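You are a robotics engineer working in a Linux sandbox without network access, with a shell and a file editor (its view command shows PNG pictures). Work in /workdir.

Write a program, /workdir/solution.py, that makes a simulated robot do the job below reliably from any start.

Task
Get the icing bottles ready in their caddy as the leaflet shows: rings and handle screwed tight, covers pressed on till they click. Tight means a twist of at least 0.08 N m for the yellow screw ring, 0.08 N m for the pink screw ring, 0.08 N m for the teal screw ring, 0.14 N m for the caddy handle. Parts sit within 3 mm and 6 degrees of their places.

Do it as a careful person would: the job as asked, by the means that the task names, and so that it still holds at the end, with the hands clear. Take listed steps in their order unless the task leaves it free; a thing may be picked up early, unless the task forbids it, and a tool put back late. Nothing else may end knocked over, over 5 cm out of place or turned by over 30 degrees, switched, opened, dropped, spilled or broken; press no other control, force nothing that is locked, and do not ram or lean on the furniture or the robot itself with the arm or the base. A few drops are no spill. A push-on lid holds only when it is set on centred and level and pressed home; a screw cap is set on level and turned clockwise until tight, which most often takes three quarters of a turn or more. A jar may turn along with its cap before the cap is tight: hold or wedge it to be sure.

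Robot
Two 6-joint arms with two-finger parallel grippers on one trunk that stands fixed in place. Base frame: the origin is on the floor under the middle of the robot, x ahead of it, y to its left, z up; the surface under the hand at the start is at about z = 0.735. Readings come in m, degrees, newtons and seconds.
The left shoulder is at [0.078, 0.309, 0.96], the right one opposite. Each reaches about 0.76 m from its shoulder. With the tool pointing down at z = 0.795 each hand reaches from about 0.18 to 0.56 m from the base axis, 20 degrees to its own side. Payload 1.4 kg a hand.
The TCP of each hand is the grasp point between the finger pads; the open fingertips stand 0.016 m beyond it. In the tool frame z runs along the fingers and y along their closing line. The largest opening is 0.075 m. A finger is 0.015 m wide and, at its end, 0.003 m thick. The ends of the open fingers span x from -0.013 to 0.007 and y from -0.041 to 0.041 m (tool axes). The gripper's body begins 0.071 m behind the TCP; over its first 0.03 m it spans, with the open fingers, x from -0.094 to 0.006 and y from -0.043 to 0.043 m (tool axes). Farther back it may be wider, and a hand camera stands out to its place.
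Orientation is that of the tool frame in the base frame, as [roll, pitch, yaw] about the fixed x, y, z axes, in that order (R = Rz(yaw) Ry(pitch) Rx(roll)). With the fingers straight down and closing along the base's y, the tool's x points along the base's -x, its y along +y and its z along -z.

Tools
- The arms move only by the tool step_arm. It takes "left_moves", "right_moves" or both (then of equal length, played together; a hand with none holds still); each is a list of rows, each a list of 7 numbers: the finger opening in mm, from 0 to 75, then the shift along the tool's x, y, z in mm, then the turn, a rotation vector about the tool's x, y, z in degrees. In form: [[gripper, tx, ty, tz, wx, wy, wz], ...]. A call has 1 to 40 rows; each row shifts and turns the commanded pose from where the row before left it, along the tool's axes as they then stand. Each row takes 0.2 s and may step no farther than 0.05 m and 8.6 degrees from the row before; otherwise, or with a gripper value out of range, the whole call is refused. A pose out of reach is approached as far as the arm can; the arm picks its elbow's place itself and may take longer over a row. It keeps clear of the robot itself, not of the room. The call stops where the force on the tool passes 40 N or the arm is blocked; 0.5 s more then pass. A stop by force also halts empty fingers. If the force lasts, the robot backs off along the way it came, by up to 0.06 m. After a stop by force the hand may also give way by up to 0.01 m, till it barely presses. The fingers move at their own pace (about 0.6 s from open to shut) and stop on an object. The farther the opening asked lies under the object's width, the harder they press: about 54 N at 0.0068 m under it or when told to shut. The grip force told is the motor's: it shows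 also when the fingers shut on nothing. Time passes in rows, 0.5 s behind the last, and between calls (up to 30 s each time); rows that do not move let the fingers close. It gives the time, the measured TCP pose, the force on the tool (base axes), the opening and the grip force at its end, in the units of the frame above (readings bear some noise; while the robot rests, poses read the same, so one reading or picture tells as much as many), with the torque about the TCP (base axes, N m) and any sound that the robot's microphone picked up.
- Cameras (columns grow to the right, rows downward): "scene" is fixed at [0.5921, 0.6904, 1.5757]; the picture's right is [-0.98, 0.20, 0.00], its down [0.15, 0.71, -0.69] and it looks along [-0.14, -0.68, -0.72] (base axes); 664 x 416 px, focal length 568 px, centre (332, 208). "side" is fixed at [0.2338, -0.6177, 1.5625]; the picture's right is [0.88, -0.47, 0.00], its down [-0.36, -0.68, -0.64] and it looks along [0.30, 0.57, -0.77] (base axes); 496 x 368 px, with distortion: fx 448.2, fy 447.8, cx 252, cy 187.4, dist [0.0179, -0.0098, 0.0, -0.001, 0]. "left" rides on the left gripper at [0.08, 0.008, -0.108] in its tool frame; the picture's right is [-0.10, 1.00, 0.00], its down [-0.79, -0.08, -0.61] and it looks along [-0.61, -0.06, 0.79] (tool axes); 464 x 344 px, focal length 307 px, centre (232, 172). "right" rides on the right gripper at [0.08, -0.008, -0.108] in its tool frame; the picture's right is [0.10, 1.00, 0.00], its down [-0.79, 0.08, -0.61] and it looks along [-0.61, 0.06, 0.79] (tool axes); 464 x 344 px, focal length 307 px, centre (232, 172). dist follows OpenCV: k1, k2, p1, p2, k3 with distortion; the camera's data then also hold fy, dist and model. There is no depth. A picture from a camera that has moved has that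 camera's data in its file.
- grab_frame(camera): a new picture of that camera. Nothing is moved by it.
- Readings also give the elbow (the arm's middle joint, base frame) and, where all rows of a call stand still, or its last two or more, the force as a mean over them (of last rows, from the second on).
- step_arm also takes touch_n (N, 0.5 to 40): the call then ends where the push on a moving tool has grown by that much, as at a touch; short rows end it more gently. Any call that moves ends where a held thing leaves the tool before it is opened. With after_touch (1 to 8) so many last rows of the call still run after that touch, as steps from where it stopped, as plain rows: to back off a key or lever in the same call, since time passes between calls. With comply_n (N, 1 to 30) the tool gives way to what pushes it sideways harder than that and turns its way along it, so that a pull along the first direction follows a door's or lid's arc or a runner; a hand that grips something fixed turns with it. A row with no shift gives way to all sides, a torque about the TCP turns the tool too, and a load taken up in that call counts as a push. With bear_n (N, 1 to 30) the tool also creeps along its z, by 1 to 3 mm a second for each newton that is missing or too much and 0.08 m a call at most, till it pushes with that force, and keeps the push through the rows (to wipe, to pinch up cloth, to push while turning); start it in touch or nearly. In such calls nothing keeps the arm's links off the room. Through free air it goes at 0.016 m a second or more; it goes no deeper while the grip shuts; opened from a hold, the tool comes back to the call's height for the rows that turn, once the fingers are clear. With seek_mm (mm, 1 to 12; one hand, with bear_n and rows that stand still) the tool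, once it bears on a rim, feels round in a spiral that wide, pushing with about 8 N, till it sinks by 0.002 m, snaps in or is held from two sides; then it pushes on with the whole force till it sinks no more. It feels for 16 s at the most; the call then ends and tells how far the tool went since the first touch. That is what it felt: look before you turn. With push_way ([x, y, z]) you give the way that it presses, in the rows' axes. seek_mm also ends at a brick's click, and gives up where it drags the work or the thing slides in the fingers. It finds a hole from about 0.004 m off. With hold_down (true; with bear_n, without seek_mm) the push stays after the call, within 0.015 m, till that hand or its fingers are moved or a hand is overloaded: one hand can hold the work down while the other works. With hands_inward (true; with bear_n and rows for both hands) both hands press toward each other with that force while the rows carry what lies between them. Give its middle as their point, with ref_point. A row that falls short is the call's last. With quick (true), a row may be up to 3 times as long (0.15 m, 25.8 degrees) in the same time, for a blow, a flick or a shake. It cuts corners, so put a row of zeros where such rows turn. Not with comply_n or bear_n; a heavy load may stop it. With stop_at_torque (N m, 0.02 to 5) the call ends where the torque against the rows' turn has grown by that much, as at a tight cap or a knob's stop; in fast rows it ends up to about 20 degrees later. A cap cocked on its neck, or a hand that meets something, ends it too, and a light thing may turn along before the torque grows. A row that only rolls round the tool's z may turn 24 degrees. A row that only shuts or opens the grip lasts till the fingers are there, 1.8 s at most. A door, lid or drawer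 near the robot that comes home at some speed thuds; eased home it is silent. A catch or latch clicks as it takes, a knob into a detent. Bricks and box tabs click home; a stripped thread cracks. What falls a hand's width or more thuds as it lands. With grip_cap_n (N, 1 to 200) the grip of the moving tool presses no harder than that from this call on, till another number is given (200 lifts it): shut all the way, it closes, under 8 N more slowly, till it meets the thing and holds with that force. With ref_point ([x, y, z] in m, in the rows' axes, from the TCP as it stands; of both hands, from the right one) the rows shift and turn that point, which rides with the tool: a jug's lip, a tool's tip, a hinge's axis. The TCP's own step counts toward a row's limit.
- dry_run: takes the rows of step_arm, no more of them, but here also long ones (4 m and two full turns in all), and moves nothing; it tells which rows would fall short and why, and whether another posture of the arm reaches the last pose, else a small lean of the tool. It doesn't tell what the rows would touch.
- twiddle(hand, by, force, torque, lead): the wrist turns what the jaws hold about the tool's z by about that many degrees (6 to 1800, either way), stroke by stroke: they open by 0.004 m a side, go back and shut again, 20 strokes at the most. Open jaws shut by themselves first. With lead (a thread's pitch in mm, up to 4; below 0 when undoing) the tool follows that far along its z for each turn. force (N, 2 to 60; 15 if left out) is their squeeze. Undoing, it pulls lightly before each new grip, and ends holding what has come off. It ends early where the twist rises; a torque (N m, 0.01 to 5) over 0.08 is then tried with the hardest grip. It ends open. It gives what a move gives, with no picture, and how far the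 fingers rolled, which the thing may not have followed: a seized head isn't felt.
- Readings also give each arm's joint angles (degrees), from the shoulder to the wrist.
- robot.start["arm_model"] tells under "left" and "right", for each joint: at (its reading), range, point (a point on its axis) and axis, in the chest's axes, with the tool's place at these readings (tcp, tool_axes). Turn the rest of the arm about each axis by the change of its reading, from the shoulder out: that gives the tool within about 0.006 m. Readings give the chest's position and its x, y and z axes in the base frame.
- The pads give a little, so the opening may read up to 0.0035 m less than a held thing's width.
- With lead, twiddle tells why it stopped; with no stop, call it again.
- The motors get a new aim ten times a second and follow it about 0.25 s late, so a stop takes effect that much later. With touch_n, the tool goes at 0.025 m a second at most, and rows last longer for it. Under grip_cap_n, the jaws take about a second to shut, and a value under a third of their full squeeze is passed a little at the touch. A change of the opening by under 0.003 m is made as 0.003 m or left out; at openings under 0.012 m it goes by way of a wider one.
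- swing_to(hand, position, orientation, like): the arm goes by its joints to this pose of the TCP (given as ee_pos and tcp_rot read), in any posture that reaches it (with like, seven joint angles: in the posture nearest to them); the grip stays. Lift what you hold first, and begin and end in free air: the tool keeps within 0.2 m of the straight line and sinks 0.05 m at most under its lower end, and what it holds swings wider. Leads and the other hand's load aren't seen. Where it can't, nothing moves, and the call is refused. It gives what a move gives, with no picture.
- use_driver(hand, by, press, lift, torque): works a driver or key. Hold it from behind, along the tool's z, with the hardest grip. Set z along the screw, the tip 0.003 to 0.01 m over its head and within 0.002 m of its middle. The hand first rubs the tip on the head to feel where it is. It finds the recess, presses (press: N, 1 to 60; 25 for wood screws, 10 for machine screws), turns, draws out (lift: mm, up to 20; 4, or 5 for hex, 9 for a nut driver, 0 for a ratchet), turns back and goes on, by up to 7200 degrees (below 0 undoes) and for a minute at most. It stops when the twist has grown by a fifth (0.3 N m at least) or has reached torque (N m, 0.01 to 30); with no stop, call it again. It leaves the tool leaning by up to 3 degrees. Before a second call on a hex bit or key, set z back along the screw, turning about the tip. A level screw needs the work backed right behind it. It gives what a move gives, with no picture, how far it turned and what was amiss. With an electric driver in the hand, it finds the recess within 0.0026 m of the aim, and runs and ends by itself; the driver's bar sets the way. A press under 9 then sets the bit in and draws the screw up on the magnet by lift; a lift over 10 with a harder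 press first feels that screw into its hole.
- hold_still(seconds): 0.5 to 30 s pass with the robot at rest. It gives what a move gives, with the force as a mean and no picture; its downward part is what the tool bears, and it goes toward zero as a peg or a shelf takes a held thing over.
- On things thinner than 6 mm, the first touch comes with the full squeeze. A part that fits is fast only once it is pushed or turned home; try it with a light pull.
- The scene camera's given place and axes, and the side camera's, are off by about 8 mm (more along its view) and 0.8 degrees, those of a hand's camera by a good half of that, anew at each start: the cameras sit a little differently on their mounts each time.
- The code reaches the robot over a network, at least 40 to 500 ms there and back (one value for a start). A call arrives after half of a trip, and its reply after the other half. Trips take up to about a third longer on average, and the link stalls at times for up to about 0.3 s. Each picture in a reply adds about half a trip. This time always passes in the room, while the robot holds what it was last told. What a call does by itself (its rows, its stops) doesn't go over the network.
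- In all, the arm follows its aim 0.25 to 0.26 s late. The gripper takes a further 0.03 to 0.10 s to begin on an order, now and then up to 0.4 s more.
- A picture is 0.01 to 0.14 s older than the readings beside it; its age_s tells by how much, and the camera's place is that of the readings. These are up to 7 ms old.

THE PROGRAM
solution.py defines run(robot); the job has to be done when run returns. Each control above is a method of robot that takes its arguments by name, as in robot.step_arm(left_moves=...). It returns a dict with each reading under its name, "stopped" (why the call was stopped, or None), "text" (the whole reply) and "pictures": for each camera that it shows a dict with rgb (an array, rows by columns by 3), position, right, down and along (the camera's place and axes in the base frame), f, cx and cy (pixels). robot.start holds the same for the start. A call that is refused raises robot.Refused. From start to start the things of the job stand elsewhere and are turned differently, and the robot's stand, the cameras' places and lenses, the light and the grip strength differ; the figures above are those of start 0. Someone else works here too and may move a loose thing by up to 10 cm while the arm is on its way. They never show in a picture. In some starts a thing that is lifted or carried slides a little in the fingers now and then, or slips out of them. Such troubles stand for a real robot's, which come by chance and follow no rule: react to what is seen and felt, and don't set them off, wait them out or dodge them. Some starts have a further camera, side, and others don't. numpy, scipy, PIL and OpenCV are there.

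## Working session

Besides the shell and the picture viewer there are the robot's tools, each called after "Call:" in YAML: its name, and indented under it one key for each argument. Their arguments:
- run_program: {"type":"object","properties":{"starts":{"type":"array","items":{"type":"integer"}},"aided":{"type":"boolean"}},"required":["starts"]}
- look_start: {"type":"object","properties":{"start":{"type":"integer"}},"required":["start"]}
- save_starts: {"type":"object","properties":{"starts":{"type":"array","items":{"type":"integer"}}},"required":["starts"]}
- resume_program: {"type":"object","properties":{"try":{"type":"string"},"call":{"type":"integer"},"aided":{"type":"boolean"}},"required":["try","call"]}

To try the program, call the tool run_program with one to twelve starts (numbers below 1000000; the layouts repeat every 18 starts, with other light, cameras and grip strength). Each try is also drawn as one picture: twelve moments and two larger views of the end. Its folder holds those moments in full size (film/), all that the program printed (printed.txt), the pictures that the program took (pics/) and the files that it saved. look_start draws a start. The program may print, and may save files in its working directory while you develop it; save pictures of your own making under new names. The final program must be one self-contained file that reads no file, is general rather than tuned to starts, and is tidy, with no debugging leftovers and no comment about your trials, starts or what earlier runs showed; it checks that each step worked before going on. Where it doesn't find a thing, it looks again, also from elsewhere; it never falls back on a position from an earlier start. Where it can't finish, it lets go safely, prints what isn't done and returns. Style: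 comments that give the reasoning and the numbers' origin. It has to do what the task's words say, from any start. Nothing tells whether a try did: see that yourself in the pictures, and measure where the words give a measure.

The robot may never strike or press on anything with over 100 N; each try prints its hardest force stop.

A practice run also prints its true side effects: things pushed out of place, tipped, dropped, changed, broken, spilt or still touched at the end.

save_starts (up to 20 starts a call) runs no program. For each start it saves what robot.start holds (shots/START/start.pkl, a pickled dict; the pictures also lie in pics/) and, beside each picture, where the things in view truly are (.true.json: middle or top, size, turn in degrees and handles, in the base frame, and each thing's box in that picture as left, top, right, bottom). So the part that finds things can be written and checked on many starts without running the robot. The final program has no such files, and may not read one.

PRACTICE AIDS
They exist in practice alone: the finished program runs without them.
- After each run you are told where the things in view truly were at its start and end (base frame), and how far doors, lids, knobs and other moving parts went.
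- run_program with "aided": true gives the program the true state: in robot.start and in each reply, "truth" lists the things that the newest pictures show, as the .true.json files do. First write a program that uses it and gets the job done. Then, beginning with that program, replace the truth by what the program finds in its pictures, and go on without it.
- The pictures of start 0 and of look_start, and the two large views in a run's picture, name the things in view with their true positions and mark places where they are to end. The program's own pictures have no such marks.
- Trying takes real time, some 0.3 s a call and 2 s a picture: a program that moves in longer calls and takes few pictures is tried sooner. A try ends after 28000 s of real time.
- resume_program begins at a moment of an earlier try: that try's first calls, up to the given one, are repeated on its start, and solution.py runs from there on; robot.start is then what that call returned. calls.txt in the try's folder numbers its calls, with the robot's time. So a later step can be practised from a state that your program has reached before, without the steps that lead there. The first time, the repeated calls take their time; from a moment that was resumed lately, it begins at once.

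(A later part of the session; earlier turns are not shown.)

Call:
run_program:
  starts: [576,577,578,579]
  aided: true

```text
start 576: the program ran to its end; ended at 1714 s after 831 calls; force stops 0; side effects: none; picture: runs/031_start576/film.png
truly, at the start (base frame, m): bottle caddy middle [0.49, 0.035, 0.756], turned -90.0 degrees; yellow icing bottle middle [0.538, 0.288, 0.786], turned -37.0 degrees; piping nozzle middle [0.662, -0.21, 0.752], turned 56.0 degrees; pink icing bottle middle [0.642, 0.082, 0.786], turned 37.0 degrees; piping nozzle middle [0.633, 0.207, 0.752], turned 69.0 degrees; teal icing bottle middle [0.454, 0.198, 0.786], turned 18.0 degrees; piping nozzle middle [0.712, -0.298, 0.752], turned 48.0 degrees; nozzle brush middle [0.391, 0.295, 0.796], turned -90.0 degrees; yellow screw ring middle [0.597, -0.165, 0.743], turned -16.0 degrees; nozzle cover middle [0.351, -0.11, 0.746], turned 19.0 degrees; pink screw ring middle [0.394, -0.316, 0.743], turned -30.0 degrees; nozzle cover middle [0.421, -0.244, 0.746], turned 32.0 degrees; teal screw ring middle [0.433, -0.163, 0.743], turned -159.0 degrees; nozzle cover middle [0.485, -0.287, 0.746], turned 154.0 degrees; caddy handle middle [0.307, 0.151, 0.746], turned -128.0 degrees; white guide ring middle [0.385, -0.42, 0.743], turned -90.0 degrees
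truly, at the end (base frame, m): bottle caddy middle [0.49, 0.035, 0.756], turned -90.0 degrees; yellow icing bottle middle [0.538, 0.288, 0.786], turned -37.0 degrees; piping nozzle middle [0.662, -0.21, 0.752], turned 56.0 degrees; pink icing bottle middle [0.542, 0.011, 0.788], turned 90.0 degrees; piping nozzle middle [0.633, 0.207, 0.752], turned 69.0 degrees; teal icing bottle middle [0.454, 0.198, 0.786], turned 18.0 degrees; piping nozzle middle [0.712, -0.298, 0.752], turned 48.0 degrees; nozzle brush middle [0.391, 0.295, 0.796], turned -90.0 degrees; yellow screw ring middle [0.597, -0.165, 0.743], turned -16.0 degrees; nozzle cover middle [0.351, -0.11, 0.746], turned 19.0 degrees; pink screw ring middle [0.394, -0.316, 0.743], turned -30.0 degrees; nozzle cover middle [0.421, -0.244, 0.746], turned 32.0 degrees; teal screw ring middle [0.433, -0.163, 0.743], turned -159.0 degrees; nozzle cover middle [0.485, -0.287, 0.746], turned 154.0 degrees; caddy handle middle [0.307, 0.151, 0.746], turned -128.0 degrees; white guide ring middle [0.385, -0.42, 0.743], turned -90.0 degrees
Trying again, as the pink bottle is not where it was.
Trying again, as the pink bottle is not where it was.
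Trying again, as the pink bottle is not where it was.
Trying again, as the pink bottle is not where it was.
Trying again, as the pink bottle is not where it was.
Trying again, as the pink bottle is not where it was.
Trying again, as the pink bottle is not where it was.
Trying again, as the pink bottle is not where it was.
Trying again, as the pink bottle is not where it was.
Not done: pink bottle, yellow bottle, teal bottle, nozzle, pink ring; the pink bottle is not where it was.

start 577: the program ran to its end; ended at 1101 s after 466 calls; force stops 0; side effects: none; picture: runs/031_start577/film.png
truly, at the start (base frame, m): bottle caddy middle [0.44, 0.035, 0.756], turned -90.0 degrees; yellow icing bottle middle [0.593, 0.101, 0.786], turned -18.0 degrees; piping nozzle middle [0.471, -0.196, 0.752], turned -153.0 degrees; pink icing bottle middle [0.424, -0.13, 0.786], turned -127.0 degrees; piping nozzle middle [0.239, -0.212, 0.752], turned -127.0 degrees; teal icing bottle middle [0.574, -0.069, 0.786], turned -88.0 degrees; piping nozzle middle [0.304, -0.107, 0.752], turned -91.0 degrees; nozzle brush middle [0.341, 0.295, 0.796], turned -90.0 degrees; yellow screw ring middle [0.296, 0.056, 0.743], turned 115.0 degrees; nozzle cover middle [0.471, -0.245, 0.746], turned -129.0 degrees; pink screw ring middle [0.35, -0.202, 0.743], turned -102.0 degrees; nozzle cover middle [0.263, -0.062, 0.746], turned 38.0 degrees; teal screw ring middle [0.395, -0.275, 0.743], turned -119.0 degrees; nozzle cover middle [0.54, -0.231, 0.746], turned 147.0 degrees; caddy handle middle [0.412, 0.2, 0.747], turned -8.0 degrees; white guide ring middle [0.335, -0.42, 0.743], turned -90.0 degrees
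truly, at the end (base frame, m): bottle caddy middle [0.44, 0.035, 0.756], turned -90.0 degrees; yellow icing bottle middle [0.414, 0.08, 0.794], turned 0.0 degrees; piping nozzle middle [0.471, -0.196, 0.752], turned -153.0 degrees; pink icing bottle middle [0.492, 0.036, 0.794], turned 180.0 degrees; piping nozzle middle [0.481, 0.076, 0.773], turned 97.0 degrees; teal icing bottle middle [0.415, -0.01, 0.794], turned 0.0 degrees; piping nozzle middle [0.304, -0.107, 0.752], turned -91.0 degrees; nozzle brush middle [0.341, 0.295, 0.796], turned -90.0 degrees; yellow screw ring middle [0.296, 0.056, 0.743], turned 115.0 degrees; nozzle cover middle [0.471, -0.245, 0.746], turned -129.0 degrees; pink screw ring middle [0.35, -0.202, 0.743], turned -102.0 degrees; nozzle cover middle [0.263, -0.062, 0.746], turned 38.0 degrees; teal screw ring middle [0.395, -0.275, 0.743], turned -119.0 degrees; nozzle cover middle [0.54, -0.231, 0.746], turned 147.0 degrees; caddy handle middle [0.412, 0.2, 0.747], turned -8.0 degrees; white guide ring middle [0.335, -0.42, 0.743], turned -90.0 degrees
Trying again, as the teal bottle is not where it was.
Trying again, as the teal bottle is not where it was.
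Trying again, as the nozzle is not where it was.
Trying again, as the nozzle is not where it was.
Trying again, as no way was found to move the nozzle.
Trying again, as no way was found to move the nozzle.
Trying again, as no way was found to move the nozzle.
Trying again, as no way was found to move the nozzle.
Trying again, as no way was found to move the nozzle.
Trying again, as no way was found to move the nozzle.
Trying again, as no way was found to move the nozzle.
Not done: nozzle, yellow ring; no way was found to move the nozzle.

start 578: the program ran to its end; ended at 1700 s after 863 calls; force stops 0; side effects: none; picture: runs/031_start578/film.png
truly, at the start (base frame, m): bottle caddy middle [0.54, 0.035, 0.756], turned -90.0 degrees; yellow icing bottle middle [0.469, 0.181, 0.786], turned -53.0 degrees; piping nozzle middle [0.339, 0.022, 0.752], turned 3.0 degrees; pink icing bottle middle [0.357, 0.185, 0.786], turned -158.0 degrees; piping nozzle middle [0.381, -0.01, 0.752], turned -84.0 degrees; teal icing bottle middle [0.62, 0.192, 0.786], turned 104.0 degrees; piping nozzle middle [0.389, 0.05, 0.752], turned 57.0 degrees; nozzle brush middle [0.441, 0.295, 0.796], turned -90.0 degrees; yellow screw ring middle [0.608, -0.296, 0.743], turned 62.0 degrees; nozzle cover middle [0.343, -0.121, 0.746], turned 36.0 degrees; pink screw ring middle [0.379, -0.242, 0.743], turned 173.0 degrees; nozzle cover middle [0.49, -0.232, 0.746], turned -112.0 degrees; teal screw ring middle [0.732, -0.207, 0.743], turned 177.0 degrees; nozzle cover middle [0.725, 0.048, 0.746], turned -112.0 degrees; caddy handle middle [0.625, 0.324, 0.746], turned 41.0 degrees; white guide ring middle [0.435, -0.42, 0.743], turned -90.0 degrees
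truly, at the end (base frame, m): bottle caddy middle [0.54, 0.035, 0.756], turned -90.0 degrees; yellow icing bottle middle [0.515, 0.08, 0.794], turned 0.0 degrees; piping nozzle middle [0.339, 0.022, 0.752], turned 3.0 degrees; pink icing bottle middle [0.592, 0.034, 0.794], turned -90.0 degrees; piping nozzle middle [0.381, -0.01, 0.752], turned -84.0 degrees; teal icing bottle middle [0.514, 0.012, 0.79], turned 90.0 degrees; piping nozzle middle [0.389, 0.05, 0.752], turned 57.0 degrees; nozzle brush middle [0.441, 0.295, 0.796], turned -90.0 degrees; yellow screw ring middle [0.608, -0.296, 0.743], turned 62.0 degrees; nozzle cover middle [0.343, -0.121, 0.746], turned 36.0 degrees; pink screw ring middle [0.379, -0.242, 0.743], turned 173.0 degrees; nozzle cover middle [0.49, -0.232, 0.746], turned -112.0 degrees; teal screw ring middle [0.732, -0.207, 0.743], turned 177.0 degrees; nozzle cover middle [0.725, 0.048, 0.746], turned -112.0 degrees; caddy handle middle [0.625, 0.324, 0.746], turned 41.0 degrees; white guide ring middle [0.435, -0.42, 0.743], turned -90.0 degrees
Trying again, as the teal bottle is not where it was.
Trying again, as the teal bottle is not where it was.
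Trying again, as the teal bottle is not where it was.
Trying again, as the teal bottle is not where it was.
Trying again, as the teal bottle is not where it was.
Trying again, as the teal bottle is not where it was.
Trying again, as the teal bottle is not where it was.
Trying again, as the teal bottle is not where it was.
Trying again, as the teal bottle is not where it was.
Not done: teal bottle, nozzle, teal ring; the teal bottle is not where it was.

start 579: the program ran to its end; ended at 1729 s after 877 calls; force stops 0; side effects: none; picture: runs/031_start579/film.png
truly, at the start (base frame, m): bottle caddy middle [0.427, 0.005, 0.756], turned -85.0 degrees; yellow icing bottle middle [0.338, 0.194, 0.786], turned -12.0 degrees; piping nozzle middle [0.494, 0.18, 0.752], turned 108.0 degrees; pink icing bottle middle [0.271, 0.083, 0.786], turned 63.0 degrees; piping nozzle middle [0.519, -0.311, 0.752], turned 51.0 degrees; teal icing bottle middle [0.419, 0.198, 0.786], turned 119.0 degrees; piping nozzle middle [0.564, 0.107, 0.752], turned -172.0 degrees; nozzle brush middle [0.341, 0.295, 0.796], turned -90.0 degrees; yellow screw ring middle [0.496, -0.147, 0.743], turned 180.0 degrees; nozzle cover middle [0.608, -0.079, 0.746], turned -95.0 degrees; pink screw ring middle [0.307, -0.264, 0.743], turned -118.0 degrees; nozzle cover middle [0.413, -0.181, 0.746], turned 24.0 degrees; teal screw ring middle [0.283, -0.072, 0.743], turned -73.0 degrees; nozzle cover middle [0.361, -0.177, 0.746], turned -4.0 degrees; caddy handle middle [0.604, 0.203, 0.747], turned 119.0 degrees; black spacer middle [0.45, -0.4, 0.743], turned -90.0 degrees
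truly, at the end (base frame, m): bottle caddy middle [0.427, 0.005, 0.756], turned -85.0 degrees; yellow icing bottle middle [0.421, 0.049, 0.788], turned 94.0 degrees; piping nozzle middle [0.494, 0.18, 0.752], turned 108.0 degrees; pink icing bottle middle [0.479, 0.01, 0.794], turned -175.0 degrees; piping nozzle middle [0.519, -0.311, 0.752], turned 51.0 degrees; teal icing bottle middle [0.406, -0.042, 0.794], turned 5.0 degrees; piping nozzle middle [0.564, 0.107, 0.752], turned -172.0 degrees; nozzle brush middle [0.341, 0.295, 0.796], turned -90.0 degrees; yellow screw ring middle [0.496, -0.147, 0.743], turned 180.0 degrees; nozzle cover middle [0.608, -0.079, 0.746], turned -95.0 degrees; pink screw ring middle [0.307, -0.264, 0.743], turned -118.0 degrees; nozzle cover middle [0.413, -0.181, 0.746], turned 24.0 degrees; teal screw ring middle [0.283, -0.072, 0.743], turned -73.0 degrees; nozzle cover middle [0.361, -0.177, 0.746], turned -4.0 degrees; caddy handle middle [0.604, 0.203, 0.747], turned 119.0 degrees; white guide ring middle [0.335, -0.42, 0.743], turned -90.0 degrees
Trying again, as the yellow bottle is not where it was.
Trying again, as the yellow bottle is not where it was.
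Trying again, as the yellow bottle is not where it was.
Trying again, as the yellow bottle is not where it was.
Trying again, as the yellow bottle is not where it was.
Trying again, as the yellow bottle is not where it was.
Trying again, as the yellow bottle is not where it was.
Trying again, as the yellow bottle is not where it was.
Trying again, as the yellow bottle is not where it was.
Not done: yellow bottle, nozzle, pink ring; the yellow bottle is not where it was.
```

```bash
cd /workdir; for s in 576 577 578 579; do echo "#### $s"; grep -E "TROUBLE|DROPPED|DISPL|FOOLED|Error|== step|EXP|  find|  final|NO ENTRY|aside" runs/031_start$s/say.txt | cut -c1-240 | awk '/DROPPED/{n=0} n++<14'; done
```

```text
#### 576
== step 0 pink bottle t 230 call 126
  DROPPED pink bottle [0.3 3.0 8.0] y91 t7 foot 25
TROUBLE the pink bottle is not where it was [None, None] [0.3 3.0 8.0] y91 t7 foot 25
  final [-0.5  0.6  1.9  1.1  0.0  1.8] 0.10 [-0.8 23.6  5.6] y90 t75 foot 18
  final [-0.2  2.2 -0.5  4.0 -0.7  2.2] 0.07 [-0.8 23.6  5.6] y90 t75 foot 18
  find pink bottle [] [ 0.5 22.8  5.0] y90 t75 foot 18
  find pink bottle [('0.13', 1, array([ 405.2, -270.5,  757.0])), ('0.12', 1, array([ 420.2, -422.5,  757.0])), ('0.09', 0, array([ 394.9, -253.8,  786.0]))] [ 0.5 22.8  5.0] y90 t75 foot 18
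  find pink bottle [('0.11', 1, array([ 405.0, -269.7,  757.0])), ('0.10', 1, array([ 419.5, -422.7,  757.0])), ('0.08', 1, array([ 411.3, -451.4,  757.0])), ('0.05', 0, array([ 394.7, -254.0,  786.0]))] [ 0.5 22.8  5.0] y90 t75 foot 18
TROUBLE the pink bottle is not where it was [None, None] [ 0.5 22.8  5.0] y90 t75 foot 18
  final [ 1.4  2.1  0.6 -1.4  0.7 -0.0] 0.07 [-1.0 23.8  5.5] y90 t75 foot 18
  final [ 2.7 -0.0  0.4 -0.5 -1.6 -0.4] 0.14 [-1.2 23.6  5.4] y90 t75 foot 18
  find pink bottle [] [-1.6 24.8  5.8] y90 t75 foot 18
  find pink bottle [('0.12', 1, array([ 403.0, -274.8,  757.0])), ('0.08', 0, array([ 382.3, -254.6,  786.0]))] [-1.6 24.8  5.8] y90 t75 foot 18
  find pink bottle [('0.15', 1, array([ 403.3, -274.7,  757.0])), ('0.05', 0, array([ 382.0, -255.4,  786.0]))] [-1.6 24.8  5.8] y90 t75 foot 18
TROUBLE the pink bottle is not where it was [None, None] [-1.6 24.8  5.8] y90 t75 foot 18
#### 577
== step 0 pink bottle t 222 call 116
  final [ 1.4  0.5  0.3 -0.2 -0.5 -0.1] 0.36 [-1.9 -1.7 -0.5] y180 t0 foot 8
== step 1 yellow bottle t 333 call 156
  final [-0.4 -0.2  0.8 -0.3 -0.2  0.4] 0.39 [-0.7  0.9 -0.5] y0 t0 foot 8
== step 2 teal bottle t 437 call 202
TROUBLE the teal bottle is not where it was [None, 'stopped in row 7 (right hand): the held thing left the tool; the commanded pose is now the measured one'] [ 2.4  1.5 63.4] y-87 t0 foot 0
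  find teal bottle [('0.46', 0, array([579.2, -69.6, 785.6])), ('0.08', 1, array([610.8, -85.4, 757.0]))] [2.4 1.5 0.0] y-87 t0 foot 0
  DROPPED teal bottle [ 0.0  5.8 20.5] y0 t0 foot 8
TROUBLE the teal bottle is not where it was [None, None] [ 0.0  5.8 20.5] y0 t0 foot 8
  final [ 1.1 -0.6  0.6  0.1 -0.7  0.3] 0.46 [-2.6  0.0 -0.6] y0 t0 foot 8
  final [ 1.1 -0.7  0.7  0.1 -0.7  0.2] 0.46 [-3.0 -0.2 -0.6] y0 t0 foot 8
== step 3 nozzle t 612 call 282
  DROPPED nozzle [-61.8   0.5  96.6] y97 t106 foot 19
TROUBLE the nozzle is not where it was [None, None] [-61.8   0.5  96.6] y97 t106 foot 19
  final [-0.0  1.3  0.0  0.5 -1.5  0.0] 0.16 [-67.9   2.9  80.6] y97 t106 foot 19
  final [ 0.1  1.3 -0.1 -1.8  0.5  0.0] 0.16 [-67.7   2.9  80.9] y97 t106 foot 19
  find nozzle [('0.42', 1, array([ 306.5, -116.5,  743.2])), ('0.28', 1, array([393.6, -20.1, 773.2])), ('0.27', 1, array([452.5,  22.1, 773.2])), ('0.26', 1, array([424.1,  18.7, 773.2]))] [-66.8   1.3  80.9] y97 t106 foot 19
  find nozzle [('0.47', 1, array([ 458.5, -410.4,  743.2])), ('0.46', 1, array([ 307.4, -115.3,  743.2])), ('0.30', 1, array([406.4,   7.7, 773.2])), ('0.29', 1, array([492.9,  69.4, 773.2]))] [-66.8   1.3  80.9] y97 t106 foot 19
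  find nozzle [('0.33', 1, array([406.5,   7.4, 773.2])), ('0.32', 1, array([ 457.8, -408.4,  743.2])), ('0.28', 1, array([452.8,  23.1, 773.2])), ('0.27', 1, array([379.4,  23.0, 773.2]))] [-66.8   1.3  80.9] y97 t106 foot 19
TROUBLE the nozzle is not where it was [None, None] [-66.8   1.3  80.9] y97 t106 foot 19
  final [ 0.4  0.6  0.6 -0.5 -0.2 -0.0] 0.11 [-66.6   3.3  80.4] y97 t106 foot 19
  final [ 0.5  1.4  0.0 -3.2  0.0 -0.0] 0.13 [-68.0   3.4  80.5] y97 t106 foot 19
  find nozzle [('0.42', 1, array([ 306.7, -115.8,  743.2])), ('0.32', 1, array([ 471.5, -219.9,  743.2])), ('0.30', 1, array([ 475.9, -199.7,  743.2])), ('0.26', 1, array([ 512.8, -221.9,  743.2]))] [-66.8   1.2  80.5] y97 t106 foot 19
  find nozzle [('0.48', 1, array([ 307.2, -115.6,  743.2])), ('0.38', 1, array([ 453.9, -411.2,  743.2])), ('0.35', 1, array([407.5,   8.7, 773.2])), ('0.31', 1, array([522.9,  29.3, 773.2]))] [-66.8   1.2  80.5] y97 t106 foot 19
  find nozzle [('0.33', 1, array([407.7,   8.5, 773.2])), ('0.31', 1, array([522.8,  29.2, 773.2])), ('0.30', 0, array([ 447.4, -403.5,  751.8])), ('0.27', 1, array([451.8,  22.2, 773.2]))] [-66.8   1.2  80.5] y97 t106 foot 19
TROUBLE no way was found to move the nozzle [None, None] [ 41.8 -46.8   0.2] y97 t106 foot 19
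#### 578
== step 0 pink bottle t 226 call 129
  final [-0.1 -0.7  0.5  0.0 -0.3  0.3] 0.38 [-0.2 -0.1 -0.7] y-90 t0 foot 8
== step 1 yellow bottle t 349 call 176
  final [-0.4 -0.7  0.7 -0.1 -0.2  0.4] 0.50 [-1.2 -0.2 -0.8] y0 t0 foot 8
== step 2 teal bottle t 447 call 232
  DROPPED teal bottle [ 0.2 -4.3  2.7] y89 t12 foot 22
TROUBLE the teal bottle is not where it was [None, None] [ 0.2 -4.3  2.7] y89 t12 foot 22
  final [ 1.1  1.1  1.1 -1.7 -1.7 -0.6] 0.11 [ -1.0 -11.8 -13.8] y90 t19 foot 16
  final [-0.5  0.2 -0.9 -1.7  0.8  0.7] 0.13 [ -1.1 -12.2 -13.9] y90 t19 foot 16
  find teal bottle [('0.11', 1, array([ 730.4, -165.3,  757.0]))] [ -0.9 -21.4   2.2] y90 t58 foot 9
  find teal bottle [('0.14', 1, array([ 739.2, -167.3,  757.0]))] [ -0.9 -21.4   2.2] y90 t58 foot 9
  find teal bottle [('0.13', 1, array([ 738.6, -167.6,  757.0])), ('0.12', 0, array([ 694.8, -219.7,  786.0])), ('0.07', 1, array([ 723.1, -188.1,  757.0]))] [ -0.9 -21.4   2.2] y90 t58 foot 9
TROUBLE the teal bottle is not where it was [None, None] [ -0.9 -21.4   2.2] y90 t58 foot 9
  final [-1.4  0.8 -1.5 -0.1 -0.1  1.2] 0.05 [ -1.1 -23.1   3.1] y90 t58 foot 9
  final [-1.6 -0.7 -3.1  0.9 -0.4 -0.2] 0.06 [ -0.8 -23.0   3.1] y90 t58 foot 9
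  find teal bottle [('0.13', 1, array([ 738.0, -169.9,  757.0]))] [ -2.8 -24.5  -0.1] y90 t58 foot 9
  find teal bottle [('0.12', 1, array([ 734.8, -167.2,  757.0]))] [ -2.8 -24.5  -0.1] y90 t58 foot 9
  find teal bottle [('0.10', 1, array([ 739.5, -157.1,  757.0])), ('0.08', 1, array([806.1, 128.6, 757.0])), ('0.06', 1, array([803.2, 150.9, 757.0])), ('0.05', 0, array([ 715.0, -158.8,  786.0]))] [ -2.8 -24.5  -0.1] y90 t58 foot 9
TROUBLE the teal bottle is not where it was [None, None] [ -2.8 -24.5  -0.1] y90 t58 foot 9
#### 579
== step 0 pink bottle t 187 call 113
  final [-0.8 -0.1  0.0 -0.3 -0.2 -0.1] 0.33 [-2.1  0.8 -0.2] y-175 t0 foot 8
== step 1 teal bottle t 304 call 160
  final [ 1.3  0.9  0.3  0.2 -0.3  0.3] 0.35 [-1.8  0.9 -0.2] y5 t0 foot 8
== step 2 yellow bottle t 394 call 206
  DROPPED yellow bottle [-22.8   1.6  27.5] y94 t71 foot 15
TROUBLE the yellow bottle is not where it was [None, None] [-20.4   0.0  29.6] y94 t71 foot 15
  final [-1.3 -0.0  0.3  0.5  0.9 -4.1] 0.11 [-24.6  -1.0   5.7] y94 t71 foot 15
  final [ 0.4  0.6 -0.5  1.0 -0.4 -3.8] 0.09 [-25.1  -1.1   5.6] y94 t71 foot 15
  find yellow bottle [] [-24.9  -1.1   5.2] y94 t71 foot 15
  find yellow bottle [] [-24.9  -1.1   5.2] y94 t71 foot 15
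  find yellow bottle [('0.08', 1, array([686.3, 142.9, 757.0])), ('0.08', 1, array([706.5, 170.3, 757.0])), ('0.07', 1, array([690.0, 196.4, 756.9])), ('0.06', 0, array([680.5, 169.0, 786.0]))] [-24.9  -1.1   5.2] y94 t71 foot 15
TROUBLE the yellow bottle is not where it was [None, None] [-24.9  -1.1   5.2] y94 t71 foot 15
  final [-2.2 -1.1 -1.0 -0.3 -2.7 -2.0] 0.10 [-24.6  -0.7   5.6] y94 t71 foot 15
  final [-2.2  0.2  0.0  1.3 -1.9 -1.7] 0.07 [-24.7  -0.4   5.6] y94 t71 foot 15
  find yellow bottle [] [-23.3  -4.3   5.5] y94 t71 foot 15
  find yellow bottle [] [-23.3  -4.3   5.5] y94 t71 foot 15
  find yellow bottle [('0.07', 1, array([684.6, 144.0, 757.0])), ('0.06', 1, array([705.6, 165.9, 756.9])), ('0.06', 1, array([ 454.3, -151.9,  757.0]))] [-23.3  -4.3   5.5] y94 t71 foot 15
TROUBLE the yellow bottle is not where it was [None, None] [-23.3  -4.3   5.5] y94 t71 foot 15
```

```bash
cd /workdir && ls && ls src old && wc -l src/*.py && cat final.py mk.sh
```

```text
__pycache__
a1.py
a2.py
a3.py
a4.py
a5.py
a6.py
a7.py
a8.py
ck.py
crop.py
data
dev.py
ed.py
fake.py
final.py
h1.py
h2.py
h3.py
h4.py
h5.py
h6.py
k1.py
k2.py
k3.py
k4.py
k5.py
mk.sh
mont.py
old
p0.py
p1.py
p2.py
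p3.py
p4.py
p5.py
p6.py
p7.py
p8.py
p9.py
pics
plot.py
q1.py
q2.py
q3.py
q4.py
q5.py
q6.py
q7.py
r1.py
r2.py
r3.py
r4.py
r5.py
r6.py
r7.py
r8.py
replay.py
runs
s1.py
s2.py
s3.py
s4.py
say.txt
sh.py
shots
solution.py
src
start0
t1.py
tmp
truths.py
u1.py
u10.py
u11.py
u12.py
u13.py
u2.py
u3.py
u4.py
u5.py
u6.py
u7.py
u8.py
u9.py
v1.py
v2.py
v3.py
v4.py
v5.py
v6.py
v7.py
v8.py
v9.py
w1.py
w2.py
w3.py
w4.py
w5.py
w6.py
w7.py
w8.py
x1.py
x10.py
x11.py
x12.py
x13.py
x14.py
x15.py
x16.py
x2.py
x3.py
x4.py
x5.py
x6.py
x7.py
x8.py
x9.py
y1.py
y2.py
y3.py
y4.py
y5.py
y6.py
z1.py
z2.py
z3.py
z4.py
zoom.py
old:
c1.py
c2.py
dev.py
f1.py
f2.py
g1.py
g10.py
g11.py
g2.py
g3.py
g4.py
g5.py
g5base.py
g6.py
g7.py
g8.py
g9.py
h1.py
h2.py
k1.py
kin0.py
s1.py
s2.py
solution_024.py
solution_027.py
src
src2
src_012
src_015
src_016
src_018
src_019
src_019b
src_019c
src_020
src_020b
src_023
src_024
src_027
t_kin.py
v1.py
x1.py
x2.py

src:
a_geo.py
b_vis.py
c_arm.py
d_room.py
e_parts.py
exp10.py
exp11.py
exp12.py
exp13.py
exp3.py
exp4.py
exp5.py
exp6.py
exp7.py
exp8.py
exp9.py
f_find.py
g_survey.py
go.py
h_plan.py
i_work.py
j_job.py
spy.py
   176 src/a_geo.py
   390 src/b_vis.py
   323 src/c_arm.py
   214 src/d_room.py
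   134 src/e_parts.py
    40 src/exp10.py
    29 src/exp11.py
    33 src/exp12.py
    52 src/exp13.py
    85 src/exp3.py
    18 src/exp4.py
    10 src/exp5.py
    38 src/exp6.py
    59 src/exp7.py
    69 src/exp8.py
    19 src/exp9.py
   109 src/f_find.py
   231 src/g_survey.py
    11 src/go.py
   344 src/h_plan.py
   539 src/i_work.py
   132 src/j_job.py
    65 src/spy.py
  3120 total
import re,glob,ast,sys
src=''.join(open(f).read().rstrip('\n')+'\n\n\n' for f in sorted(glob.glob('/workdir/src/[a-z]_*.py'))).rstrip('\n')+'\n'
out=''.join(l for l in src.splitlines(True) if not re.search(r'\bsay(_fit|_step)?\(',l))
open(sys.argv[1],'w').write(out)
t=ast.parse(out)
used={n.id for n in ast.walk(t) if isinstance(n,ast.Name) and isinstance(n.ctx,ast.Load)}|{n.attr for n in ast.walk(t) if isinstance(n,ast.Attribute) and isinstance(n.ctx,ast.Load)}
defs={n.name for n in ast.walk(t) if isinstance(n,(ast.FunctionDef,ast.ClassDef))}|{n.id for n in ast.walk(t) if isinstance(n,ast.Name) and isinstance(n.ctx,ast.Store)}|{n.attr for n in ast.walk(t) if isinstance(n,ast.Attribute) and isinstance(n.ctx,ast.Store)}|{a.asname or a.name for n in ast.walk(t) if isinstance(n,(ast.Import,ast.ImportFrom)) for a in n.names}
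import builtins
args={a.arg for n in ast.walk(t) if isinstance(n,ast.arguments) for a in n.args+n.kwonlyargs+[x for x in(n.vararg,n.kwarg) if x]}|{n.name for n in ast.walk(t) if isinstance(n,ast.ExceptHandler)}
print('unused',sorted(defs-used)); print('undefined',sorted({n.id for n in ast.walk(t) if isinstance(n,ast.Name)}-defs-args-set(dir(builtins))))
for f in ast.walk(t):
    if isinstance(f,ast.FunctionDef):
        L={n.id for n in ast.walk(f) if isinstance(n,ast.Name) and isinstance(n.ctx,ast.Load)}
        u=({n.id for n in ast.walk(f) if isinstance(n,ast.Name) and isinstance(n.ctx,ast.Store)}|{a.arg for a in f.args.args})-L-{'_','self'}
        if u: print(f.name,u)
print(len(out.splitlines()),'lines; longest',sorted((len(l),i+1) for i,l in enumerate(out.splitlines()))[-12:])
#!/bin/sh
# mk.sh [dev files...]: builds solution.py
cd /workdir; cat src/[a-z]_*.py > solution.py; for f in "$@"; do cat src/$f.py >> solution.py; done; python3 -m py_compile solution.py && wc -l solution.py
```

```bash
cd /workdir && grep -n "def find_again" -A 95 src/i_work.py
```

```text
164:def find_again(room, part):
165-    """Look for a part near where it last was, then all over the table, in any way that it may rest."""
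166-    last, caddy = part.middle, room.parts[0]
167-    for arm in room.arms:
168-        if arm.load:
169-            room.travel(arm, room.home(arm))
170-    riders = [other for other in room.parts if borne_by(other, part)]
171-    others = [other for other in room.parts if other not in riders and all(other is not arm.load for arm in room.arms)]
172-    # Until it is found it may stand anywhere within the 10 cm by which things get moved.
173-    room.doubts = [(*last[:2], *last[:2], 0.1 + part.width / 2, top_of(riders))]
174-    # What stands where another part or a fixture is known to be isn't it. But the brush's own stand is a fixture.
175-    known = [post for other in others if other is not caddy for post in other.posts] + room.fixtures * (part.kind != "brush")
176-    # A small part may have fallen onto the caddy.
177-    grounds, pictures = [None] + [caddy] * bool(part.length < 0.04 and norm(last - caddy.middle) < 0.25), []
178-    # Each round has its area, its number of pictures and how clear a find must be. A middling one may yet be bettered.
179-    rounds = (last - 0.13, last + 0.13, 4, 1.3), (last - 0.16, last + 0.16, 4, 1.15), (*SEARCH_AREA, 14, 1)
180-    for low, high, count, need in rounds:
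181-        pictures += look_over(room, cells_in(low, high, 0.03), count, [pic.eye for pic in pictures])
182-        with held_fast(pic.frame.parent for pic in pictures):
183-            found = [entry for ground in grounds
184-                     for entry in candidates(pictures, part.kind, part.colour, others, range(len(RESTS[part.kind])), ground)]
185-        say('  find', part.name, [('%.2f' % s, p.rest, p.middle / MM) for s, p in sorted(found, key=lambda e: -e[0])[:4]], tstr(room.arms[0].robot, part))
186-        # A find far off has to be a clear one.
187-        found = [(score - 0.15 * ramp(norm(find.middle - last), 0.15, 0.3), find) for score, find in found
188-                 if gap_to_posts(np.r_[find.middle[:2], TABLE_Z, 0][None], known) > 0]
189-        score, find = max(found, key=lambda entry: entry[0], default=(0, None))
190-        if score > need * ENOUGH[part.kind]:
191-            room.doubts, part.fresh, spot = [], True, find.parent.local
192-            if part.kind == "caddy":
193-                # With bottles in it the caddy looks much the same after a third of a turn.
194-                angle = bearing((inv(part.parent.local) @ spot)[:3, X])
195-                spot = spot @ turn(Z, wrap(angle, 120 * DEG) - angle)
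196-            return part.lay(spot, find.rest)
197-    raise Lost(part)
198-
199-
200-# ---------------------------------------------------------------- taking and leaving parts
201-
202-# The grip (N) for carrying and for setting in. Small round parts creep out of a hard grip, so it is kept light until they
203-# have to be steered against something. The handle and a fallen bottle are carried level by one end, which takes the hardest.
204-HARDEST = 50
205-SQUEEZE = {"bottle": (30, 30), "nozzle": (12, 20), "ring": (12, 25), "cover": (12, 25), "handle": (HARDEST, HARDEST),
206-           "brush": (12, 25)}
207-
208-
209-def above(arm, T, distance):
210-    """The postures from a tool pose straight up."""
211-    return raised(arm.chain, arm.chain.ik(T), T[Z, 3] + distance)
212-
213-
214-def rise(arm, distance):
215-    """Lift the hand straight up."""
216-    path = raised(arm.chain, arm.q, arm.T[Z, 3] + distance)
217-    return len(path) > 1 and arm.drive(paced(arm.chain, path, 0.5))
218-
219-
220-def top_of(parts):
221-    return max((post[5] for part in parts for post in part.posts), default=TABLE_Z)
222-
223-
224-def reach_for(room, arm, part, tool, width, stack=()):
225-    """Bring the open fingers round a part from above, correcting the aim by pictures. Returns the aim in the part's frame."""
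226-    hold = inv(part.T) @ tool
227-    arm.opening = min(width + 2 * FINGER_GAP, FULL_OPENING)
228-    clear = top_of([part, *stack]) - TABLE_Z - height(carried(tool, finger_balls(arm.opening)))
229-    path = above(arm, tool, clear + 0.018)
230-    room.make_way(arm, path)
231-    room.travel(arm, path[-1])
232-    part.shade()
233-    # The aim is put right while the fingertips are still over the part, and once more when they are beside it.
234-    for look, level in enumerate((max(clear + 3 * MM, 8 * MM), 8 * MM, None)):
235-        if part.rest is not None:
236-            part.parent.expect((2, 2, 0.3), part.parent.sigma[3:] / DEG)
237-        support = examine(room, [arm.snap()], [part, *stack], (6, 4, 2) if look else (12, 8, 5, 3, 2))[part]
238-        # What was found only just now, or sits in the caddy, gets the benefit of the doubt.
239-        if support < (REFUTED if look or part.rest is None or part.fresh else BORNE_OUT):
240-            raise Lost(part)
241-        if level and not arm.go(shift(0, 0, level) @ part.T @ hold, 0.4, learn=True) and arm.stopped:
242-            raise Trouble(f"the hand was stopped on its way to the {part.name}: {arm.stopped}")
243-    part.fresh = False
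244-    # The shoulder now and then sticks or jumps by some millimetres; what it did wrong is allowed for the next time.
245-    for slack in np.array([3.2, 3.8, 4.5]) * MM:
246-        arm.line_up(part.T @ hold, PADS, 1.2 * MM)
247-        arm.drop(shift(0, 0, -MM) @ part.T @ hold, PADS, learn=True)
248-        miss = apply(part.T @ hold, PADS) - apply(arm.T, PADS)
249-        say('  at', miss / MM, arm.force)
250-        if norm(miss[:2]) < slack + MM and abs(miss[Z]) < (8 * MM if part.kind == "bottle" and not part.fallen else slack):
251-            return hold
252-    raise Trouble(f"the fingers did not get round the {part.name}")
253-
254-
255-def grip(arm, width, squeeze):
256-    """Shut the fingers, and tell whether they met something of this width. The pads give by up to 3.5 mm."""
257-    arm.set_fingers(0, grip_cap_n=squeeze)
258-    if squeeze > 24 or abs(arm.width - width + MM) > 2 * MM: say('  grip width %.1f of %.1f force %.1f' % (arm.width / MM, width / MM, arm.reply[arm.hand + '_grip_force']))
259-    return abs(arm.width - width + MM) < 3.5 * MM
```

```bash
cd /workdir && cat src/f_find.py && sed -n 1,134p src/e_parts.py
```

```text
# ---------------------------------------------------------------- finding parts in pictures

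# The corners of the part of the table that the arms can reach.
WORK_AREA = np.array([(0.12, -0.62), (0.86, 0.62)])


def shows(pic, look, uv):
    """0 to 1: how much the picture has of a look at some pixels."""
    return pick(pic.map(look), uv) / 255 * ((uv > 0) & (uv < pic.size - 1)).all(-1)


def marks_seen(pic, part, poses):
    """For each of many poses, 0 to 1: how well the picture bears out the part's marks."""
    return np.mean([shows(pic, look, pic.project(apply(poses, points))[0]).mean(1) for look, points in part.marks], 0)


def patches(pic, part, rest, level):
    """Places on a level where a patch in the picture has the colour and about the size of the part."""
    look, points = part.marks[0]
    points = apply(RESTS[part.kind][rest][0], points)
    size = norm(points[:, None] - points).max()
    mask = cv2.morphologyEx((pic.map(look) > 128).astype(np.uint8), cv2.MORPH_CLOSE, np.ones((3, 3)))
    _, _, stats, centres = cv2.connectedComponentsWithStats(mask)
    places = pic.on_level(centres, level + points[:, Z].mean())
    depth = pic.project(places)[1]
    span = stats[:, 2:4].max(1) * depth / pic.f / size
    good = ((stats[:, 4] >= 5) & (depth < 0.65) & (span > 0.35) & (span < 2.2)
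            & (places[:, :2] > WORK_AREA[0]).all(1) & (places[:, :2] < WORK_AREA[1]).all(1))
    return places[good][in_sight(pic, places[good], pic.hiders)]


def guesses(pictures, part, rest, place, level):
    """The few spots near a place where the part's marks fit best, each turned in a clearly different way."""
    local, period = RESTS[part.kind][rest]
    points = apply(local, part.marks[0][1])
    centre = points.mean(0)
    far = max(norm((apply(local, marks) - centre)[:, :2]).max() for _, marks in part.marks)
    steps = np.linspace(-1, 1, 11) * (0.006 + 0.15 * norm(points - centre).max())
    x, y, yaw = grid(place[X] + steps, place[Y] + steps, np.arange(0, period * DEG + 1e-6, min(15 * DEG, 0.005 / far)))
    spots = shift(x, y, level) @ turn(Z, yaw) @ shift(*-centre[:2])
    score = np.mean([marks_seen(pic, part, spots @ local) for pic in pictures], 0)
    enough, period = max(0.35, score.max() - 0.12), max(period, 1) * DEG
    for _ in range(4):
        best = score.argmax()
        if score[best] >= enough:
            yield spots[best]
        score = score * (np.abs(wrap(yaw - yaw[best], period)) > period / 9)


def proof(pic, part, support, others):
    """0 to 1: how well a picture agrees with the part's outline and with each of its marks, and shows bare ground round it."""
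    P, N, _ = outline(pic, part, others)
    if len(P) < 16:
        return 0.0
    uv, depth = pic.project(apply(part.T, P))
    beyond = uv + N * np.maximum(4, 4 * MM * pic.f / depth)[:, None]
    level = part.parent.T[Z, 3]
    bare = in_sight(pic, pic.on_level(beyond, level), [part] + list(others) + pic.hiders)
    # The brush's stand and the caddy are of a darker wood than the table.
    looks = ["table", "glare"] + ["brown"] * bool(part.kind == "brush" or level > TABLE_Z + 0.02)
    ground = np.max([shows(pic, look, beyond) for look in looks], 0)
    around = (ground[bare].sum() + 1) / (bare.sum() + 2)
    marks = [shows(pic, look, pic.project(apply(part.T, points))[0]).mean() + 0.05 for look, points in part.marks]
    return (support.mean() * np.prod(marks) ** (1 / len(marks))) ** 0.5 * around


def stands_free(pictures, part, others):
    """0 to 1: whether the pictures together show bare table all round a part, as they don't round a bit of a big thing."""
    line = np.vstack([lathe([(radius + 7 * MM, TABLE_Z)], 24, (x, y)) for x, y, _, radius in carried(part.T, part.balls)])
    posts = [post for each in [part] + list(others) for post in each.posts]
    line = line[gap_to_posts(np.column_stack([line, 0 * line[:, X]])[:, None], posts) > 6 * MM]
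    bare = np.max([shows(pic, "table", pic.project(line)[0]) for pic in pictures], 0)
    return min(1, (bare.sum() + 1) / (0.9 * len(bare) + 1)) ** 2


def candidates(pictures, kind, colour, others, rests=(0,), caddy=None):
    """Every distinct thing on the table, or else on the caddy, that might be such a part, as (proof, part), the best first."""
    found, probe = [], Part(kind, colour)
    level, beneath = (TABLE_Z + CADDY_TOP * MM, [caddy]) if caddy else (TABLE_Z, [])
    for rest in rests:
        seen = [(pic, place) for pic in pictures for place in patches(pic, probe, rest, level)
                if [other for other in others if covers(other, place)] == beneath]
        seen.sort(key=lambda entry: norm(entry[0].eye - entry[1]))
        while seen:
            same = [norm(place - seen[0][1]) < 0.012 + 0.1 * probe.width for _, place in seen]
            group = [entry for entry, near in zip(seen, same) if near][:3]
            seen = [entry for entry, near in zip(seen, same) if not near]
            for spot in guesses([pic for pic, _ in group], probe, rest, np.mean([place for _, place in group], 0), level):
                part = Part(kind, colour).lay(spot, rest)
                fit([(pic, part) for pic, _ in group], others, (6, 3))
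                views = [pic for pic in pictures if in_sight(pic, apply(part.T, part.marks[0][1]), pic.hiders).mean() > 0.5]
                pairs = [(pic, part) for pic in sorted(views, key=lambda pic: norm(pic.eye - part.middle))[:6]]
                proofs = [proof(pic, part, support, others) for (pic, _), support in zip(pairs, fit(pairs, others, (3,)))]
                exempt = caddy or not views or kind in ("caddy", "bottle", "brush")
                free = 1 if exempt else stands_free(views, part, others)
                found.append((free * np.mean(sorted(proofs)[-2:] or 0), part))
    distinct = []
    for score, part in sorted(found, key=lambda entry: -entry[0]):
        if all(norm(part.middle - old.middle) > 0.018 for _, old in distinct):
            distinct.append((score, part))
    return distinct


def covers(part, place):
    """Whether a place lies within the part's footprint. The brush's includes the near end of its stand."""
    stand = 34 * MM * (part.kind == "brush" and part.rest == 0)
    return gap_to_posts(np.array([[place[X], place[Y], TABLE_Z, 0]]), part.posts) < stand


# ---------------------------------------------------------------- the parts

# Sizes (mm) come from outlines fitted to close pictures. Each part's z runs along its axis, from the face it sits on.
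# The leaflet's view from above gives the pockets' colours, with the brush's hole toward -y.
POCKETS = {"pink": (0, 52), "yellow": (-45.03, -26), "teal": (45.03, -26)}
BRUSH_HOLE = (0, -68)
# The caddy is a disc on 3 mm feet; its pockets are 22 mm deep.
CADDY_TOP, POCKET_FLOOR = 30, 8


def shape_of(kind, colour):
    """The pieces that make up a part."""
    if kind == "caddy":
        return ([Piece(lathe([(94, 3), (94, CADDY_TOP)], 72), "brown"),
                 Piece(lathe([(6.4, CADDY_TOP - 0.3)], 20, BRUSH_HOLE), "dark", UP),
                 Piece(lathe([(3.7, CADDY_TOP), (3.7, 41), (3, 42)], 12), "any")]
                + [Piece(octagons([(22.8, 3.3, CADDY_TOP - 0.3)], at), "any", UP) for at in POCKETS.values()])
    if kind == "bottle":
        return [Piece(octagons([(21, 4.5, 0), (21.9, 4.5, 1), (21.9, 4.5, 73.5), (19.5, 5, 77.5), (14, 4, 81)]), colour),
                Piece(lathe([(11.9, 81), (11.9, 93.8)], 24), "white"),
                Piece(lathe([(7.6, 92.5), (7.3, 99), (6.4, 102)], 20), "any")]
    if kind == "nozzle":
        return [Piece(lathe([(10.85, 0), (10.85, 0.8)], 24), "any"),
                Piece(lathe([(9.1, 0.3), (9, 14), (5.95, 24.5), (2.4, 33.7)], 24), "any")]
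    if kind == "ring":
        return [Piece(lathe([(16.2, 0), (16.2, 15.5), (15.6, 16)], 28), colour), Piece(lathe([(9.45, 16)], 20), "any", UP),
                Piece(lathe([(13, 0)], 20), "any", -UP)]
    if kind == "cover":
        return [Piece(lathe([(12.15, 0), (12.15, 13.6), (8.6, 29.4), (6.5, 31)], 24), "white"),
                Piece(lathe([(10, 0)], 20), "dark", -UP)]
    if kind == "handle":
        return [Piece(lathe([(7.95, 0), (7.95, 19.5), (5.95, 24)], 16), "any"),
                Piece(lathe([(5.95, 5), (5.95, 150)], 16), "any"),
                Piece(lathe([(9.6, 138.6), (14.9, 143.4), (14.9, 157), (10.7, 163)], 20), "brown")]
    return [Piece(lathe([(5.8, 0), (5.8, 67.4)], 16), "blue"), Piece(lathe([(5.7, 66.5), (5.7, 87.5)], 16), "any"),
            Piece(lathe([(4.8, 86.5), (5.6, 95), (3.2, 105), (1, 110.5)], 16), "any")]


def lying(height, tilt):
    """A rest with the middle of the foot so high (mm) and the axis so far from upright (deg)."""
    return shift(0, 0, height * MM) @ turn(Y, tilt * DEG)


# The ways each kind can rest on the table, the usual one first, with the turn about the vertical after which it looks the same.
STANDING = np.eye(4)
RESTS = {
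    "caddy": [(STANDING, 360)],
    "bottle": [(STANDING, 90), (lying(22, 90), 360)],
    "nozzle": [(STANDING, 0), (lying(10.7, 98.5), 360)],
    "ring": [(STANDING, 0), (lying(16, 180), 0), (lying(16.2, 90), 360)],
    "cover": [(lying(12.06, 97), 360), (STANDING, 0)],
    "handle": [(lying(7.95, 87.2), 360)],
    "brush": [(shift(0, 0, 5 * MM), 0), (lying(5.8, 90), 360)],
}


def marks_of(kind, colour):
    """Points on a part and what a picture shows there. The first group's patch of colour is what betrays the part."""
    marks = {
        "caddy": [("brown", lathe([(88, CADDY_TOP), (88, 7)], 10)), ("edge", lathe([(6.4, CADDY_TOP)], 6, BRUSH_HOLE)),
                  ("edge", [(x + a, y + b, CADDY_TOP) for x, y in POCKETS.values() for s in (-22.8, 22.8) for t in (-14, 0, 14)
                            for a, b in ((s, t), (t, s))])],
        "bottle": [(colour, octagons([(19.5, 4, 3), (19.5, 4, 70)])), ("white", lathe([(9, 90)], 4))],
        "nozzle": [("grey", lathe([(10, 0.8)], 10)), ("spot", [(0, 0, 33.5)])],
        "ring": [(colour, lathe([(14, 2), (14, 14)], 8))],
        "cover": [("white", lathe([(9.8, 4), (9.8, 13), (6, 28)], 6))],
        "handle": [("brown", lathe([(11.5, 143), (11.5, 157)], 6)), ("grey", lathe([(3, z) for z in range(4, 135, 16)], 2))],
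        "brush": [("blue", lathe([(3, 36), (3, 50), (3, 63)], 4)), ("grey", lathe([(2, 75), (2, 95)], 3))],
    }[kind]
    return [(look, np.array(points, float) * MM) for look, points in marks]


# What each kind weighs (N), from how far it pulls the arm down.
WEIGHTS = {"bottle": 2.0, "handle": 0.8}


class Part(Frame):
    """One thing of the job. Its parent is a spot on the table, the tool that holds it or the seat it sits in.

    rest is the number of its rest while it is on the table. fresh tells that it has only just been found.
    """

    def __init__(self, kind, colour=None):
        super().__init__(np.eye(4), None, shape_of(kind, colour))
        self.kind, self.colour, self.marks = kind, colour, marks_of(kind, colour)
        self.name, self.weight, self.rest = f"{colour} {kind}" if colour else kind, WEIGHTS.get(kind, 0), None
        self.fresh = False
        # Each solid piece as a cylinder about the axis: its lower end, upper end and radius.
        self.spans = np.array([(piece.corners[:, Z].min(), piece.corners[:, Z].max(), norm(piece.corners[:, :2]).max())
                               for piece in self.shape if piece.planes is not None])
        self.length, self.width = self.spans[:, 1].max(), 2 * self.spans[:, 2].max()
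        self.balls = np.array([(0, 0, z, radius) for low, high, radius in self.spans
                               for z in np.linspace(low, high, 2 * math.ceil((high - low) / radius / 2) + 1)[1::2]])

    @property
    def middle(self):
        return apply(self.T, UP * self.length / 2)

    @property
    def fallen(self):
        """Whether it is a bottle on its side."""
        return self.kind == "bottle" and self.rest == 1

    @property
    def posts(self):
        T, posts = self.T, []
        for low, high, radius in self.spans:
            a, b = apply(T, UP * low), apply(T, UP * high)
            inset = (b - a) * min(0.5, radius / (high - low) / 2)
            posts.append((*(a + inset)[:2], *(b - inset)[:2], radius, max(a[Z], b[Z]) + radius * norm(T[:2, Z])))
        return posts

    def attach(self, parent, local, mm=0, deg=0):
        """Let it go with a new parent, where fits may move it by so much."""
        self.parent, self.local, self.rest = parent, local, None
        self.shape = [piece for piece in self.shape if piece.look]
        self.expect(mm, deg)

    def shade(self):
        """Near the hand white turns grey or black and shiny blue turns grey, so from now on any edge counts."""
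        for piece in self.shape:
            piece.look = "any" if piece.look in ("white", "blue") else piece.look

    def lay(self, spot, rest, mm=4.0):
        """Let it rest at a spot on the table, where fits may slide it and, unless it is round, turn it."""
        local, period = RESTS[self.kind][rest]
        self.attach(Frame(spot, mm=(mm, mm, 0.3), deg=(0, 0, 2 * mm * (period > 0))), local)
        self.rest = rest
        if self.kind == "brush" and rest == 0:
            # The brush's stand hides its lowest 31 mm.
            self.shape.append(Piece(lathe([(18, -5), (18, 31)], 8), None))
        return self
```

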